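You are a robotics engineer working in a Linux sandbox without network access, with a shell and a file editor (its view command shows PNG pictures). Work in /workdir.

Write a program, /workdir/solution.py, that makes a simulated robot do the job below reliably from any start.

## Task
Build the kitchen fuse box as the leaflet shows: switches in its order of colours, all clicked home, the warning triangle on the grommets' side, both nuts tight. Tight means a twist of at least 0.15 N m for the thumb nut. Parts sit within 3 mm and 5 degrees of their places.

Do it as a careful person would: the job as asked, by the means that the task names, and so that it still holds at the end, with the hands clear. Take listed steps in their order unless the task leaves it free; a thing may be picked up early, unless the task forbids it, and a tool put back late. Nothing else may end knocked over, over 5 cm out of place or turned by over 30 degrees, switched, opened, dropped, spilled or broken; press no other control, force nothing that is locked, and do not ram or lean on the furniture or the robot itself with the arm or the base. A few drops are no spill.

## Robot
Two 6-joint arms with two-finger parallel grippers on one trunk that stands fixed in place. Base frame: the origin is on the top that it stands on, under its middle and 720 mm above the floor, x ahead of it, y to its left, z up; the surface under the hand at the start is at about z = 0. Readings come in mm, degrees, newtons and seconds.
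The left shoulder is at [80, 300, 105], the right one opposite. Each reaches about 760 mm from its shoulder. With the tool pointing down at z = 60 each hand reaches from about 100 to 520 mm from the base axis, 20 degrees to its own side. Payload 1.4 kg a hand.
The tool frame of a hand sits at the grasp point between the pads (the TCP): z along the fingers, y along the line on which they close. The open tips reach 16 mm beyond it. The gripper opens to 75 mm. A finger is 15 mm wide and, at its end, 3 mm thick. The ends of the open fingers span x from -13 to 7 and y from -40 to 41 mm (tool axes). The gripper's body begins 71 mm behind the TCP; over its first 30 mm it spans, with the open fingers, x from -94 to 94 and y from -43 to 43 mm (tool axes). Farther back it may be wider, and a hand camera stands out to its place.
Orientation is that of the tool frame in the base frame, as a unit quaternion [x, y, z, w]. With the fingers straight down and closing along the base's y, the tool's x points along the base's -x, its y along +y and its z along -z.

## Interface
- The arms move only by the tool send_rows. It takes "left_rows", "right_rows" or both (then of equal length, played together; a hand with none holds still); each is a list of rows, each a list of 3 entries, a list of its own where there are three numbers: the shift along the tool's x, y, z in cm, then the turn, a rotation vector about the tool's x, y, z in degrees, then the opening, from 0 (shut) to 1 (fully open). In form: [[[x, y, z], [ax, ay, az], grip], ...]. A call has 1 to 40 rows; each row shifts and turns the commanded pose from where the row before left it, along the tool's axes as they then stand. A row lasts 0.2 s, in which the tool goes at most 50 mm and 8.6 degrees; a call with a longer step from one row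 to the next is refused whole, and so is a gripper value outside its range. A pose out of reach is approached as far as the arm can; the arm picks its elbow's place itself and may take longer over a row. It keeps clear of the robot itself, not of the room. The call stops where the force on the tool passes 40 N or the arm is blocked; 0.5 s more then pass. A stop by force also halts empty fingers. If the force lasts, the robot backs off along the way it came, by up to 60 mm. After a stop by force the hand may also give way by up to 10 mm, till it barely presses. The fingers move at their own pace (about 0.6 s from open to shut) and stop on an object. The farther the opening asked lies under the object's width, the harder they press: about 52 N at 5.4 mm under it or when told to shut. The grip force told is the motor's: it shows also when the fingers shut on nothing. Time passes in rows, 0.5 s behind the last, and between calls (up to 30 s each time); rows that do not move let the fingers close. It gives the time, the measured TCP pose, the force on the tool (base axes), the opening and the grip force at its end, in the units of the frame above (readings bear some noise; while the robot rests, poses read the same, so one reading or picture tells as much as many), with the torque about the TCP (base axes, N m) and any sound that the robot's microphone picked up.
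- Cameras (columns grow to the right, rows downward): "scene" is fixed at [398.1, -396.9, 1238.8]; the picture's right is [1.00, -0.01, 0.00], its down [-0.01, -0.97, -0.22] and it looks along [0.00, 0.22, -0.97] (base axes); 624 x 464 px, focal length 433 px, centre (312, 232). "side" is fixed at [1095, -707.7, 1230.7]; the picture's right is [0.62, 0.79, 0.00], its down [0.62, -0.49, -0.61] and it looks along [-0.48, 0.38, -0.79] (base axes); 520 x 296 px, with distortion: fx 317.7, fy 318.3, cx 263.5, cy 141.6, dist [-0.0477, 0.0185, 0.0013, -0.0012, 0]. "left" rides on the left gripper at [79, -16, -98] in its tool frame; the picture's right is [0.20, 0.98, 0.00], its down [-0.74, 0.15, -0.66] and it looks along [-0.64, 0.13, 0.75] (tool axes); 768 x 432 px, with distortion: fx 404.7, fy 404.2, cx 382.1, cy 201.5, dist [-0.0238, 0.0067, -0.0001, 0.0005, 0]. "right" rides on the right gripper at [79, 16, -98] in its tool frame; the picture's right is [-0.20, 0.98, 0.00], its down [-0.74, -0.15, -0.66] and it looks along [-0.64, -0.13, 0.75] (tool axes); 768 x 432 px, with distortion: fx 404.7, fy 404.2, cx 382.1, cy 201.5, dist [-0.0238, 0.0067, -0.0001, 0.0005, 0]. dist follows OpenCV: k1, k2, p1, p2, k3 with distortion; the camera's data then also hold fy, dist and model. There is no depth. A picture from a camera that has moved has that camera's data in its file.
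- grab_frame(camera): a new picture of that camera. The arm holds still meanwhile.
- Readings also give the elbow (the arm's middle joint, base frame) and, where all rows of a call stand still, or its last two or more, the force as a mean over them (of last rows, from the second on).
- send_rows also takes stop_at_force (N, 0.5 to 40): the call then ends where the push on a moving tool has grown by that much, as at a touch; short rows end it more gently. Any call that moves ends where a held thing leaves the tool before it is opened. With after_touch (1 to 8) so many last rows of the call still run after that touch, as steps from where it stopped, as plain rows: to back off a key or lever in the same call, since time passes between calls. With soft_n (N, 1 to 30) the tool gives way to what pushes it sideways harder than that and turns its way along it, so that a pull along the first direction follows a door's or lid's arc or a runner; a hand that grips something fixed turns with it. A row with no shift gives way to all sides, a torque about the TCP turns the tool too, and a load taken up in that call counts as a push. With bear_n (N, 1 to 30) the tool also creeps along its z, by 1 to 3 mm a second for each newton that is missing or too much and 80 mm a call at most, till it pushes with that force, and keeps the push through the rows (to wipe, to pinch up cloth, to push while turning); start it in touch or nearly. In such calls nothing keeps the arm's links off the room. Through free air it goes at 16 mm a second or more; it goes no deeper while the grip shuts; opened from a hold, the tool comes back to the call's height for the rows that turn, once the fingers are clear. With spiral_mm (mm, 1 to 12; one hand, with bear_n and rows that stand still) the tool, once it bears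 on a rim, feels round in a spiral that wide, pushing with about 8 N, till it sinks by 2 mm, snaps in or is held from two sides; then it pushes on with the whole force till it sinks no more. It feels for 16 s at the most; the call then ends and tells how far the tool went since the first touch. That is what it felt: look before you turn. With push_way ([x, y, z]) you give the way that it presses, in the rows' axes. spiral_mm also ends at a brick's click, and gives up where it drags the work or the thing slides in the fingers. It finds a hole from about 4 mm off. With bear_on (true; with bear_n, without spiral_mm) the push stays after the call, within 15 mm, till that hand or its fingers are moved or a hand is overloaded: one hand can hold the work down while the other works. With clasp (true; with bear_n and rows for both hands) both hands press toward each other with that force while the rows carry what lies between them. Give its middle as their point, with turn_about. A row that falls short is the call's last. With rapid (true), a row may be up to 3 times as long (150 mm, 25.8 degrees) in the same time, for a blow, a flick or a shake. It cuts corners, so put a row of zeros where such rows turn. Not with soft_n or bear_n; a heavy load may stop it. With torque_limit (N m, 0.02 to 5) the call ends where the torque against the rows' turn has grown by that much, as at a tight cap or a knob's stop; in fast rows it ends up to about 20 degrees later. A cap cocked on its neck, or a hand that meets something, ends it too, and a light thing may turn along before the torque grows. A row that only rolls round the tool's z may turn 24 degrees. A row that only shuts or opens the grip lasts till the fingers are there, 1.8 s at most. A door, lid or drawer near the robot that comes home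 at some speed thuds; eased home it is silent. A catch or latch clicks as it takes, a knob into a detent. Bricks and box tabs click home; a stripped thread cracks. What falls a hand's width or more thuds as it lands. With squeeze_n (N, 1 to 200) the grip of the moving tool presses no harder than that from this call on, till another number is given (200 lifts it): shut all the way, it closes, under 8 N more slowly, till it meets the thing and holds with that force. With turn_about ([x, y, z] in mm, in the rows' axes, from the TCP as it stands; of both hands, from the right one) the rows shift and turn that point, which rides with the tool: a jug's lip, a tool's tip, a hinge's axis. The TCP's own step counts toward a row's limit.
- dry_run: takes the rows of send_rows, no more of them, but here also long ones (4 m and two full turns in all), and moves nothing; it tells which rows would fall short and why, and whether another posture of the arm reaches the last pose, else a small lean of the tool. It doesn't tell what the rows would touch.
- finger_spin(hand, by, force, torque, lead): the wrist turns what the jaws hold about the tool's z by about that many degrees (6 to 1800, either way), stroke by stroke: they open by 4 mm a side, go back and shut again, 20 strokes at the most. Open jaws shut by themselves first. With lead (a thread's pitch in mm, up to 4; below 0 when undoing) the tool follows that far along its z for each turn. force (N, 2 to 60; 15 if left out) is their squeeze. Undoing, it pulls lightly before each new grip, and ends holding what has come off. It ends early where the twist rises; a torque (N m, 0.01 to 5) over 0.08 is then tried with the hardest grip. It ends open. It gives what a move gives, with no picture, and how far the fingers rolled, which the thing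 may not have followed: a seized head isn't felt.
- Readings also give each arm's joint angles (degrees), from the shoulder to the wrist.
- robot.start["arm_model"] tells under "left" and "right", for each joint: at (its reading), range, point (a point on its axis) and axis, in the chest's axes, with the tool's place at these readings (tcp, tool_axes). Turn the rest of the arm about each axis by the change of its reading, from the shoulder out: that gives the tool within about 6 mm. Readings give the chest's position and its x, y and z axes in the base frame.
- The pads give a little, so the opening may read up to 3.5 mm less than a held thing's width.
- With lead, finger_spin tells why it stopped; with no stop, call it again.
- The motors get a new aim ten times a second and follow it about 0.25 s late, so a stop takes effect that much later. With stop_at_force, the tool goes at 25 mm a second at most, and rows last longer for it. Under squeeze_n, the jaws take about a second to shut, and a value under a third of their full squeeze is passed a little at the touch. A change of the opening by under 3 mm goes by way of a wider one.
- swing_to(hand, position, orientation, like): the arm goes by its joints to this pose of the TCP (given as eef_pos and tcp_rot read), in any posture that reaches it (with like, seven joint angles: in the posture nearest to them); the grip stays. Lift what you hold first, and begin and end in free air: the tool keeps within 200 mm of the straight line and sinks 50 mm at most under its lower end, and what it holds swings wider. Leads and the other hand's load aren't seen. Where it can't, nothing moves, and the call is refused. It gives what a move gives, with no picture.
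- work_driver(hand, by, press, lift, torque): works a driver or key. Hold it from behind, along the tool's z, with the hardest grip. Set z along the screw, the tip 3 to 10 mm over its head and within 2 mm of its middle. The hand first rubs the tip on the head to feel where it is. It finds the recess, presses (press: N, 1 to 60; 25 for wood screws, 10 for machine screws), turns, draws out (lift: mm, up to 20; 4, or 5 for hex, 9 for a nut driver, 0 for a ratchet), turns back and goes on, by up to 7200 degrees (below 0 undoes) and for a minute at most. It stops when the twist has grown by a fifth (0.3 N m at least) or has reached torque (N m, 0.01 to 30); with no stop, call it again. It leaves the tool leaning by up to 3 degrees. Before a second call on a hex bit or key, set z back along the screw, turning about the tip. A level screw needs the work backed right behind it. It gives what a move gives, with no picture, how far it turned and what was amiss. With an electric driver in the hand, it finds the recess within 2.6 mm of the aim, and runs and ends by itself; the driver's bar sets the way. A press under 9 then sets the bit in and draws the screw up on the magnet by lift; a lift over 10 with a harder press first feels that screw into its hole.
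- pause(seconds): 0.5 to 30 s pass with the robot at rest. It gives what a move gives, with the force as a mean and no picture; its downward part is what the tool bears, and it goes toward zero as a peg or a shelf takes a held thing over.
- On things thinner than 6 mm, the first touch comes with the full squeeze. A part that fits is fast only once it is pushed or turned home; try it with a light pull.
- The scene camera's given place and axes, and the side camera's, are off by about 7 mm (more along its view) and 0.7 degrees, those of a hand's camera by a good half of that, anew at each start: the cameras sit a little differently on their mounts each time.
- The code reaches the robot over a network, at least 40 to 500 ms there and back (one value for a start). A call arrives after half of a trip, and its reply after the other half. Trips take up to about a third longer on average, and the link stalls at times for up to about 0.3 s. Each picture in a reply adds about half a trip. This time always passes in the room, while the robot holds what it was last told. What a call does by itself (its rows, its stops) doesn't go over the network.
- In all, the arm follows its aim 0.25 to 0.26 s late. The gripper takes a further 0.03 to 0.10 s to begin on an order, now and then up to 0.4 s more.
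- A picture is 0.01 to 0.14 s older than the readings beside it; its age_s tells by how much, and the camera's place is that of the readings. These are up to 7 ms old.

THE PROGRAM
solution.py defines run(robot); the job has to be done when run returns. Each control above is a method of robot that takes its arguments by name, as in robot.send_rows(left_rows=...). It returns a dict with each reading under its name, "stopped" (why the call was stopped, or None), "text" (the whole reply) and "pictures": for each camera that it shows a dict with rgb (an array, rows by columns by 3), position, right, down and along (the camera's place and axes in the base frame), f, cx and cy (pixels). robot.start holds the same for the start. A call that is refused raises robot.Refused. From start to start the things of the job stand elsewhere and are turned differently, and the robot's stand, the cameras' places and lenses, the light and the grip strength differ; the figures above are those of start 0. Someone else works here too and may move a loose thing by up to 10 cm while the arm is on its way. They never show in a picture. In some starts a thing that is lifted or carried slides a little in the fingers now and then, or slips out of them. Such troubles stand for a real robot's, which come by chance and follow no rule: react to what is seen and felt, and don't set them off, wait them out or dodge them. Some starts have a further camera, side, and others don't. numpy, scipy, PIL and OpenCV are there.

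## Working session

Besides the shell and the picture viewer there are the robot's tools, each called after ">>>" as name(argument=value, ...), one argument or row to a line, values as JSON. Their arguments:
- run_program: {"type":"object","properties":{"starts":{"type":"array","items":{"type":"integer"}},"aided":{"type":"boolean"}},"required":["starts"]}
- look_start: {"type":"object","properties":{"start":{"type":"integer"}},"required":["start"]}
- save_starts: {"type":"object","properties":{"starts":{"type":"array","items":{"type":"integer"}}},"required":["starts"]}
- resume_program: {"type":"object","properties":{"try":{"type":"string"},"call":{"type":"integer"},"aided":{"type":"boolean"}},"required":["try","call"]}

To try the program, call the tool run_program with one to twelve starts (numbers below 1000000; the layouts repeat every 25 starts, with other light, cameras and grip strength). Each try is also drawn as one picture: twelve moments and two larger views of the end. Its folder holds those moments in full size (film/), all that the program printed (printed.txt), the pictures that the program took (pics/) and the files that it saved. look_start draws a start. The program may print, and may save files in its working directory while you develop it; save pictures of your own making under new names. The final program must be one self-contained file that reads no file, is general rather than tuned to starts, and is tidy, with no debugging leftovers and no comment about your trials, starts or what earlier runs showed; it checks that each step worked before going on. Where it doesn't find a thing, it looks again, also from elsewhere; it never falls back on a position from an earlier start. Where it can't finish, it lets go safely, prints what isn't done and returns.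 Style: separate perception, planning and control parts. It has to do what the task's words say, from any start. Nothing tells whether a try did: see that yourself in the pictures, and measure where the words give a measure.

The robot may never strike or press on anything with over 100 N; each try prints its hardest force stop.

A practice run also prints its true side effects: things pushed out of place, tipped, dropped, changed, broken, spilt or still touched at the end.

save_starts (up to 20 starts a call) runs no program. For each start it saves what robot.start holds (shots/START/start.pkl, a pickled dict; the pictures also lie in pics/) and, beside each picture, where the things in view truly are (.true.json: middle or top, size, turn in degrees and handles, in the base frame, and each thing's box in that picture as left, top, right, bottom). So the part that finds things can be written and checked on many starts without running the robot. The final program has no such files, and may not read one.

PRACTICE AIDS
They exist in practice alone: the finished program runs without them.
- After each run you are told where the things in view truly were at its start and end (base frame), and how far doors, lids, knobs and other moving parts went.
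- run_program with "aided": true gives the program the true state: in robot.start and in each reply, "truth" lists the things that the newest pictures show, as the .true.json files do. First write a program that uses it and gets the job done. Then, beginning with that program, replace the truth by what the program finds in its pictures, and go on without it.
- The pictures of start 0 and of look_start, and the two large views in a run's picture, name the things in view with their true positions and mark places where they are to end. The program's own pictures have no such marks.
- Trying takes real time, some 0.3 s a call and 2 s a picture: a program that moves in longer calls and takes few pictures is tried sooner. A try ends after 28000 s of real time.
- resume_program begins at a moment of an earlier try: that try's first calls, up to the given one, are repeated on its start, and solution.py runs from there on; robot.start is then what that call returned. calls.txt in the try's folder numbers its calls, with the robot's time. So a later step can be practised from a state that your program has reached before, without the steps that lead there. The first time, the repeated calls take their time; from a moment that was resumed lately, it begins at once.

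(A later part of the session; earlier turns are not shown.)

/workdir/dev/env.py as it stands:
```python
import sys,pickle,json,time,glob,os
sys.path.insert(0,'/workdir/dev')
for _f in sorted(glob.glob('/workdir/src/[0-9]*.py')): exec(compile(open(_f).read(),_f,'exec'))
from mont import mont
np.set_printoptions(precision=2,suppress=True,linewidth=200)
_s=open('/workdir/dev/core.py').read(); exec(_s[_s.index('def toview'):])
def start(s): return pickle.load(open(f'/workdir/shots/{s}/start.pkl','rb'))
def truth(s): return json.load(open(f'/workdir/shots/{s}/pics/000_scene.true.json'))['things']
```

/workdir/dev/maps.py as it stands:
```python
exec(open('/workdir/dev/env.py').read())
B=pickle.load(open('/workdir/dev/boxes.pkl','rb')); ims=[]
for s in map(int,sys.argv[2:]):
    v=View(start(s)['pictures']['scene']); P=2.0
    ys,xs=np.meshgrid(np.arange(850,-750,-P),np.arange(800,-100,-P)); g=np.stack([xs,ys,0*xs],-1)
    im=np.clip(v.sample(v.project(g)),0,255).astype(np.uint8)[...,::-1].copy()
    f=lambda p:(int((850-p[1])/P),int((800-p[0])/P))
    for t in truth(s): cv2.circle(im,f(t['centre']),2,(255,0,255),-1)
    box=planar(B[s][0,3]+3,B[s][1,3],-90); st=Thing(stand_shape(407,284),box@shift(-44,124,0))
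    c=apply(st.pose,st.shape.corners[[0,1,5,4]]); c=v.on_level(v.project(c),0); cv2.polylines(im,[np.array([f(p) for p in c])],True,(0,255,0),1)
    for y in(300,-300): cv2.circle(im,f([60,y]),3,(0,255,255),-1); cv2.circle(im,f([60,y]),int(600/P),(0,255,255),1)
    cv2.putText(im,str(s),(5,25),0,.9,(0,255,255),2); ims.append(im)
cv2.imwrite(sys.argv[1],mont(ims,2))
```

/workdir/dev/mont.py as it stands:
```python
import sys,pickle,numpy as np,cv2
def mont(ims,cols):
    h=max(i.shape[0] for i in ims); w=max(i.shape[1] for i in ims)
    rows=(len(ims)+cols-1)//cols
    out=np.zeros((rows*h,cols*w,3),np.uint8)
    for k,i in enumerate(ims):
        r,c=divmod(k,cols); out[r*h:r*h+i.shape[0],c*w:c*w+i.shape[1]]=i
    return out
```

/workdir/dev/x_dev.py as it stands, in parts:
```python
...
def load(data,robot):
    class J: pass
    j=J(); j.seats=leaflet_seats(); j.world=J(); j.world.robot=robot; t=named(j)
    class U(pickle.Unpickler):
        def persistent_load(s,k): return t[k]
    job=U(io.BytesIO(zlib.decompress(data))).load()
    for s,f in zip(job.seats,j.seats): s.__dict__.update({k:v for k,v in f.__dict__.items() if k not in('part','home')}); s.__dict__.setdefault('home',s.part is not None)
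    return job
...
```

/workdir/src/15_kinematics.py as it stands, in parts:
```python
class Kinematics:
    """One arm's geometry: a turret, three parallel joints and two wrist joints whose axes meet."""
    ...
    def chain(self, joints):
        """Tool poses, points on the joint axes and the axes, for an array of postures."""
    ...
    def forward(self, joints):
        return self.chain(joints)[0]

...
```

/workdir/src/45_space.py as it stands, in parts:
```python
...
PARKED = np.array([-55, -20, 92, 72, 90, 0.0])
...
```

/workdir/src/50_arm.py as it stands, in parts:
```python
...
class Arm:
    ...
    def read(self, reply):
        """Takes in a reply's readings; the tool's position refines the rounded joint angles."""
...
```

View /workdir/view/a.png

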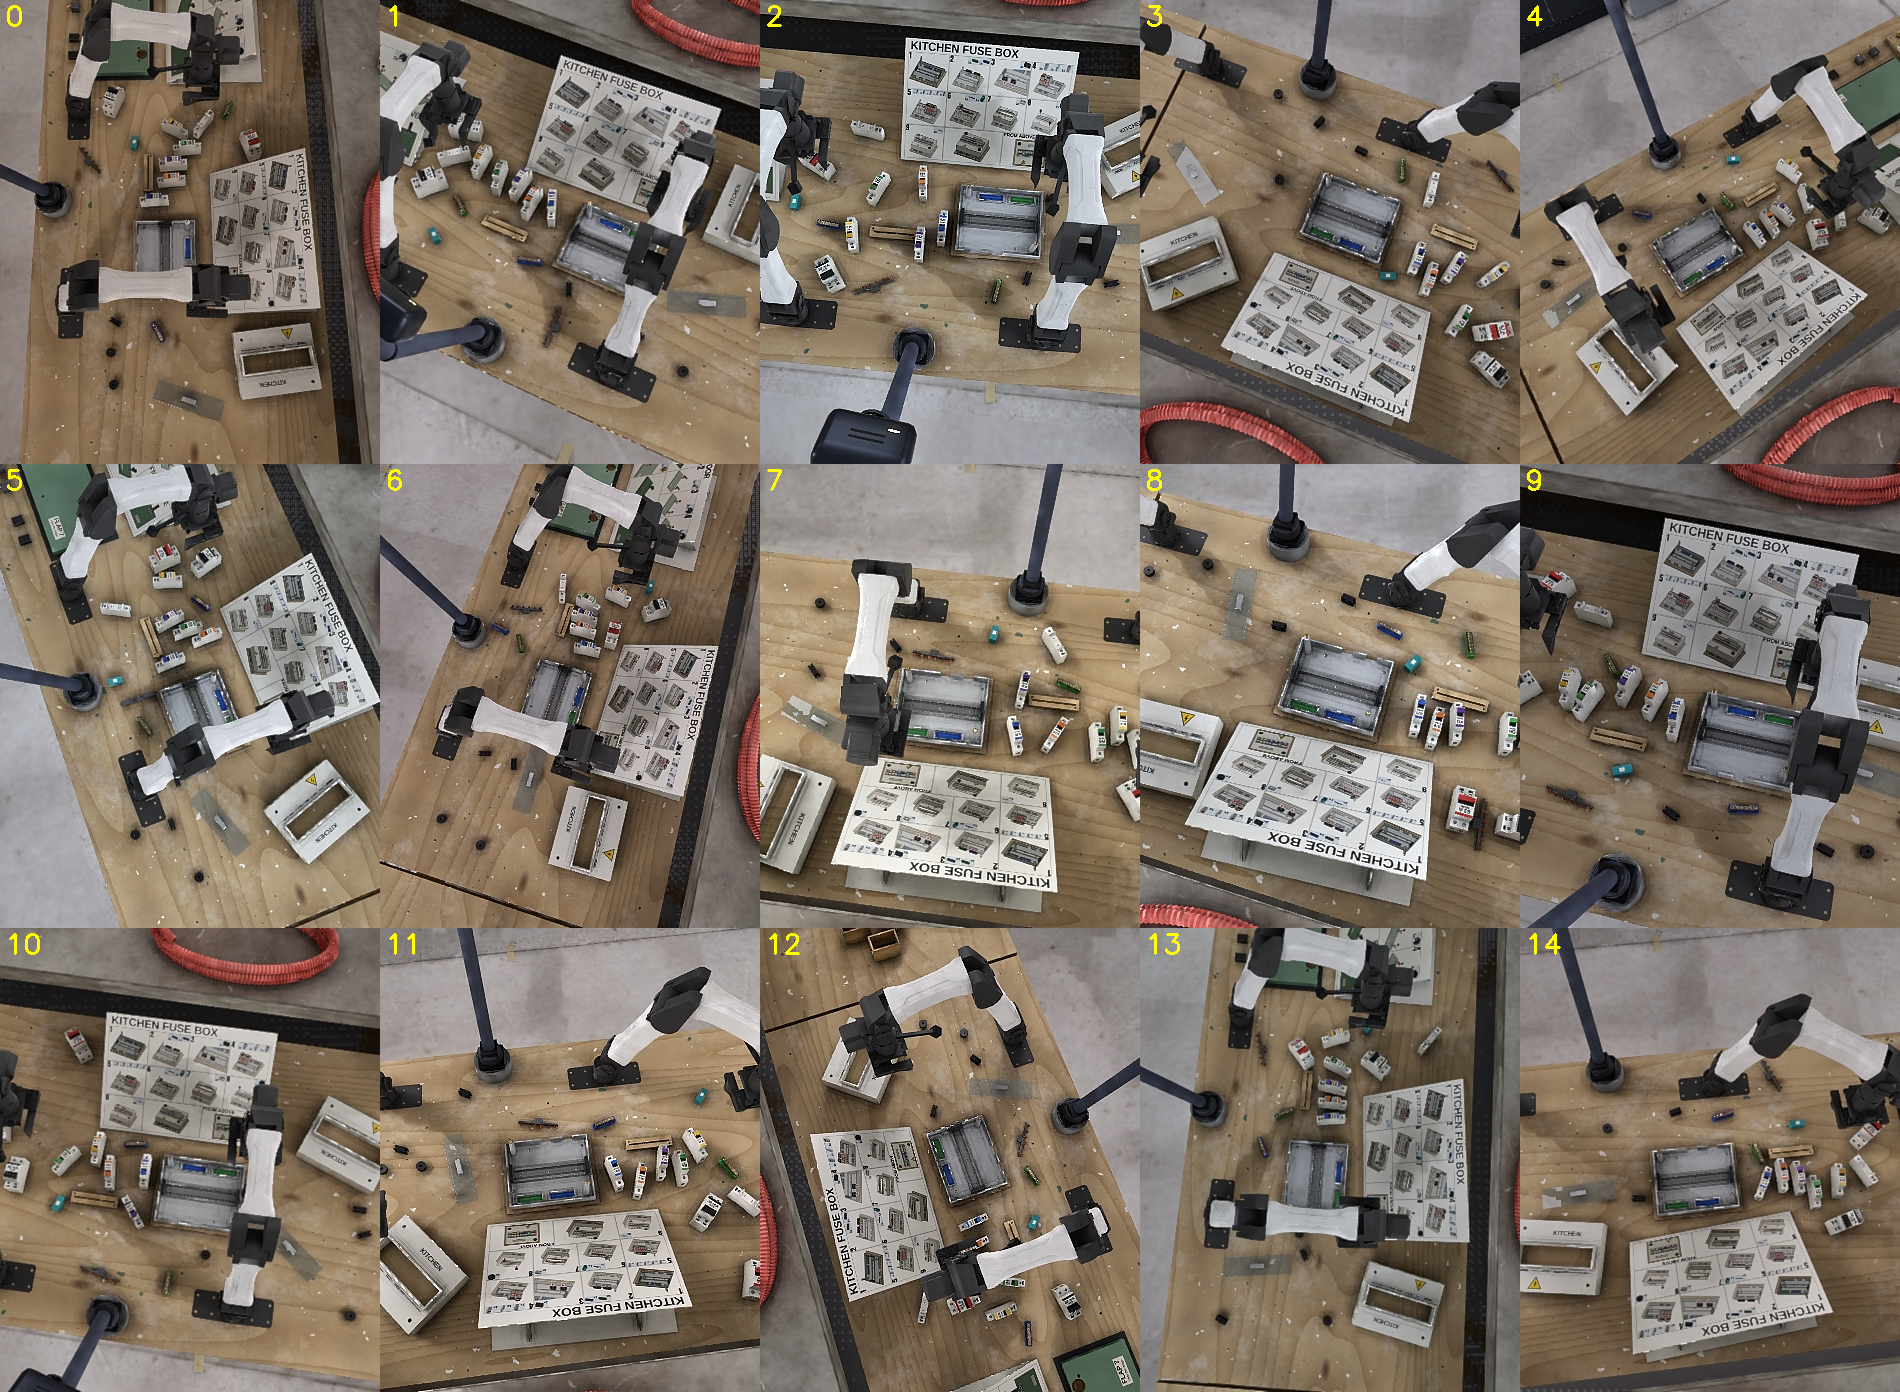

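```bash
cd /workdir; python3 dev/maps.py view/a.png 3 5 11 12 19 20; python3 - <<'E'
import json,collections
c=collections.defaultdict(list)
import glob
for s in range(25):
    seen={}
    for f in glob.glob(f'shots/{s}/pics/*.true.json'):
        for t in json.load(open(f))['things']: seen[(t['name'],tuple(t['centre']))]=t
    for t in seen.values(): c[t['name']].append(t)
for n,v in c.items(): print(n,len(v),v[0].get('size'),v[0].get('foot_top_z'))
E
```

```text
busbar comb 25 [106.0, 10.0, 26.0] [0.0, 10.0]
cable grommet 50 [32.0, 13.0, 20.0] [0.0, 21.0]
fuse box cover 25 [210.0, 170.0, 68.0] [0.0, 69.0]
red main switch 25 [36.0, 82.0, 81.0] [0.0, 81.0]
surge protector base 25 [18.0, 82.0, 58.0] [0.0, 58.0]
black leakage switch 25 [36.0, 82.0, 81.0] [0.0, 81.0]
purple hob breaker 25 [18.0, 82.0, 81.0] [0.0, 81.0]
blue oven breaker 25 [18.0, 82.0, 81.0] [0.0, 81.0]
yellow socket breaker 25 [18.0, 82.0, 81.0] [0.0, 81.0]
orange fridge breaker 25 [18.0, 82.0, 81.0] [0.0, 81.0]
green light breaker 25 [18.0, 82.0, 81.0] [0.0, 81.0]
surge cartridge 25 [17.0, 38.0, 24.0] [0.0, 25.0]
blue neutral bar 25 [60.0, 14.0, 23.0] [0.0, 23.0]
green earth bar 25 [60.0, 14.0, 23.0] [0.0, 23.0]
clear window 25 [189.0, 54.0, 18.0] [0.0, 18.0]
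```

View /workdir/view/a.png

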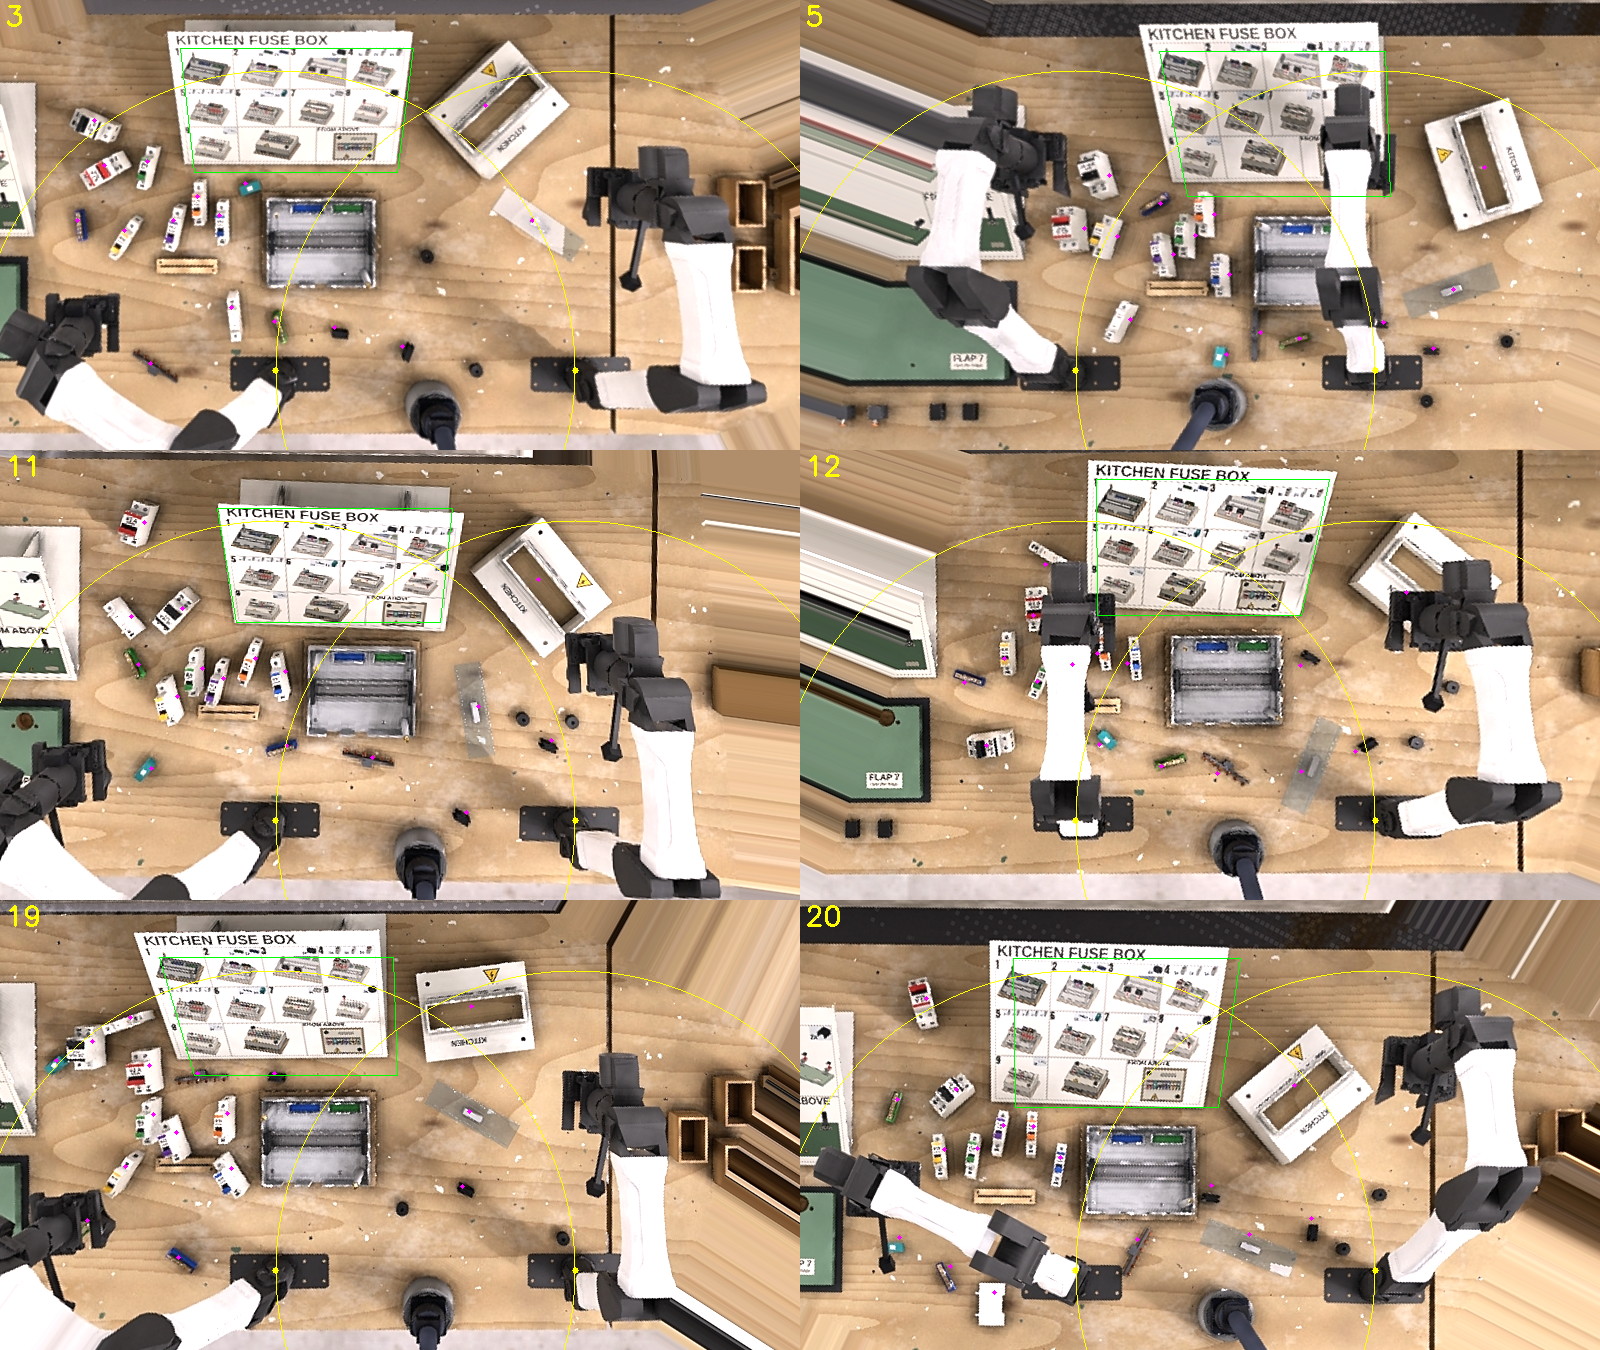

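```bash
cd /workdir; python3 - <<'E'
import pickle,glob
seen={}
for f in glob.glob('runs/*/log.pkl'):
    try: L=pickle.load(open(f,'rb'))
    except Exception as e: continue
    for r in L:
        o=r[2] if len(r)>2 else None
        if isinstance(o,dict):
            for t in o.get('truth') or []:
                k=(t['name'],tuple(t.get('size') or ()))
                if k not in seen: seen[k]=t
for k,t in seen.items():
    if not any(w in k[0] for w in('breaker','switch','bar','grommet','surge','comb')): print({a:b for a,b in t.items() if a not in('box',)})
E
python3 - <<'E'
exec(open('/workdir/dev/env.py').read())
for s in (0,3,11,19,20,22):
    st=start(s)
    for side in('left','right'):
        m=Kinematics(st,side); print(s,side,m.home.round(),st[side+'_eef_pos'],m.forward(PARKED)[:3,3].round(),list(st['pictures']))
print(m.limits.T, m.chain(PARKED)[1].round())
E
cat dev/core.py dev/replay.py
```

```text
{'name': 'fuse box cover', 'centre': [623.0, -469.0, 34.0], 'size': [210.0, 170.0, 68.0], 'yaw': -174.0, 'tilt': 0, 'foot_top_z': [0.0, 69.0]}
{'name': 'clear window', 'centre': [388.0, -568.0, 9.0], 'size': [189.0, 54.0, 18.0], 'yaw': -18.0, 'tilt': 0, 'foot_top_z': [0.0, 18.0]}
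{'name': 'thumb nut', 'centre': [177.0, -439.0, 9.0], 'size': [25.0, 25.0, 17.0], 'yaw': -159.0, 'tilt': 0, 'foot_top_z': [0.0, 17.0]}
{'name': 'sage flap door', 'centre': [190.0, 600.0, 12.0], 'size': [360.0, 180.0, 19.0], 'yaw': -90.0, 'tilt': 0, 'foot_top_z': [2.0, 21.0]}
{'name': 'arm cover', 'centre': [35.0, 495.0, 8.0], 'size': [24.0, 33.0, 15.0], 'yaw': -90.0, 'tilt': 0, 'foot_top_z': [0.0, 15.0]}
{'name': 'flap door leaflet', 'centre': [489.0, 600.0, 74.0], 'size': [420.0, 306.0, 147.0], 'yaw': -90.0, 'tilt': 0, 'foot_top_z': [0.0, 148.0]}
{'name': 'fuse box leaflet', 'centre': [609.0, -132.0, 89.0], 'size': [420.0, 287.0, 179.0], 'yaw': -90.0, 'tilt': 0, 'foot_top_z': [0.0, 179.0]}
0 left [ 1. 25. 76. 79. 89.  1.] [398.2, 291.6, 117.2] [203. 504. 266.] ['scene', 'right', 'left', 'side']
0 right [ 1. 25. 74. 81. 89.  1.] [399.6, -292.3, 122.9] [ 203. -505.  266.] ['scene', 'right', 'left', 'side']
3 left [-62.  23.  81.  76.  90. -61.] [190.7, 631.7, 108.4] [203. 505. 266.] ['scene', 'right', 'left', 'side']
3 right [ 1. 26. 74. 81. 89.  1.] [399.8, -293.3, 123.1] [ 203. -505.  266.] ['scene', 'right', 'left', 'side']
11 left [-62.  23.  81.  77.  90. -61.] [187.1, 627.7, 108.4] [203. 504. 266.] ['scene', 'right', 'left', 'side']
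11 right [ 0. 26. 74. 81. 89.  1.] [398.5, -293.3, 122.8] [ 203. -505.  266.] ['scene', 'right', 'left', 'side']
19 left [-62.  23.  81.  77.  91. -61.] [186.9, 629.9, 108.9] [203. 505. 266.] ['scene', 'right', 'left', 'side']
19 right [ 1. 26. 74. 81. 89.  1.] [399.6, -292.3, 122.9] [ 203. -505.  266.] ['scene', 'right', 'left', 'side']
20 left [-62.  22.  81.  76.  90. -61.] [189.7, 631.5, 111.3] [203. 505. 265.] ['scene', 'right', 'left', 'side']
20 right [ 1. 25. 74. 81. 89.  0.] [400.0, -292.1, 122.2] [ 203. -505.  265.] ['scene', 'right', 'left', 'side']
22 left [ 1. 25. 76. 79. 89.  1.] [399.9, 292.2, 115.3] [204. 505. 266.] ['scene', 'right', 'left', 'side']
22 right [ 1. 26. 74. 81. 89.  1.] [399.1, -292.6, 122.1] [ 203. -505.  266.] ['scene', 'right', 'left', 'side']
[[-148.  -88.    2.  -88.    2. -118.]
 [ 173.  118.  175.   88.  178.  118.]] [[  60. -300.   64.]
 [  72. -316.  105.]
 [  20. -242.  353.]
 [ 143. -418.  486.]
 [ 186. -480.  449.]
 [ 180. -471.  397.]]
import sys,pickle,json,time,glob,os
sys.path.insert(0,'/workdir/dev')
for _f in ['00_head','10_geometry']: exec(compile(open(f'/workdir/src/{_f}.py').read(),_f,'exec'))
exec(open('/workdir/dev/pmodels.py').read())
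exec(compile(open('/workdir/src/30_views.py').read(),'30_views','exec'))
from mont import mont
np.set_printoptions(precision=2,suppress=True,linewidth=200)
def toview(f):
    c=f['true']
    return View(dict(position=c.c,right=c.R[0],down=c.R[1],along=c.R[2],f=c.K[0,0],fy=c.K[1,1],cx=c.K[0,2],cy=c.K[1,2],dist=c.d,rgb=f['rgb']))
def overlay(view,thing,others,n=400,pad=10,flip=True,o=None):
    o=o or Outline(view,thing,others,3)
    if not len(o): return np.zeros((n,n,3),np.uint8)
    lo,hi=o.pixels.min(0)-pad,o.pixels.max(0)+pad; s=n/(hi-lo).max(); c=(lo+hi)/2
    s=-s if flip else s
    M=np.array([[s,0,n/2-s*c[0]],[0,s,n/2-s*c[1]]])
    im=np.clip(cv2.warpAffine(view.rgb,M,(n,n),flags=cv2.INTER_CUBIC),0,255).astype(np.uint8)[:,:,::-1].copy()
    w,t=o.match(np.zeros(len(o)),1.2)
    for q,nn,tt,ww in zip((o.pixels-c)*s+n/2,o.normals,t/o.weight,o.weight):
        d=np.array([nn[1],-nn[0]])*1.5
        cv2.line(im,tuple(((q-d)*16).astype(int)),tuple(((q+d)*16).astype(int)),(0,255,0) if tt>0.4 else (255,0,255),1,cv2.LINE_AA,4)
    return im
"""replay.py: offline replay of a run's replies.  R=Replay(dir); run(R)"""
import pickle,json,glob,cv2,numpy as np
class Done(BaseException): pass
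class Replay:
    class Refused(Exception): pass
    def __init__(s,d,stop=None):
        s.d=d; s.log=pickle.load(open(d+'/log.pkl','rb')); s.start=s.log[0][2]; s.i=0; s.stop=stop or len(s.log)
        s.pics=sorted(f for f in glob.glob(d+'/pics/*.png') if not f.split('/')[-1].startswith('000'))
        s.pics.sort(key=lambda f:int(f.split('/')[-1].split('_')[0]))
        n=sum(l[0]=='grab_frame' for l in s.log); s.pics=s.pics[len(s.pics)-n:]
    def __getattr__(s,n):
        def call(**k):
            s.i+=1
            if s.i>=s.stop: raise Done()
            m,a,o,_=s.log[s.i]; assert m==n,(s.i,m,n)
            if o=='refused': raise s.Refused()
            o=dict(o)
            if n=='grab_frame':
                f=s.pics[sum(l[0]=='grab_frame' for l in s.log[:s.i])]; c=k['camera']; assert c in f,(f,c)
                o['pictures']={c:dict(s.lens(c),rgb=cv2.imread(f)[:,:,::-1])}
            return o
        return call
    def lens(s,c):
        p=s.start.get('pictures',{}).get(c)
        return p or pickle.load(open(s.d+'/lens.pkl','rb'))[c]
```

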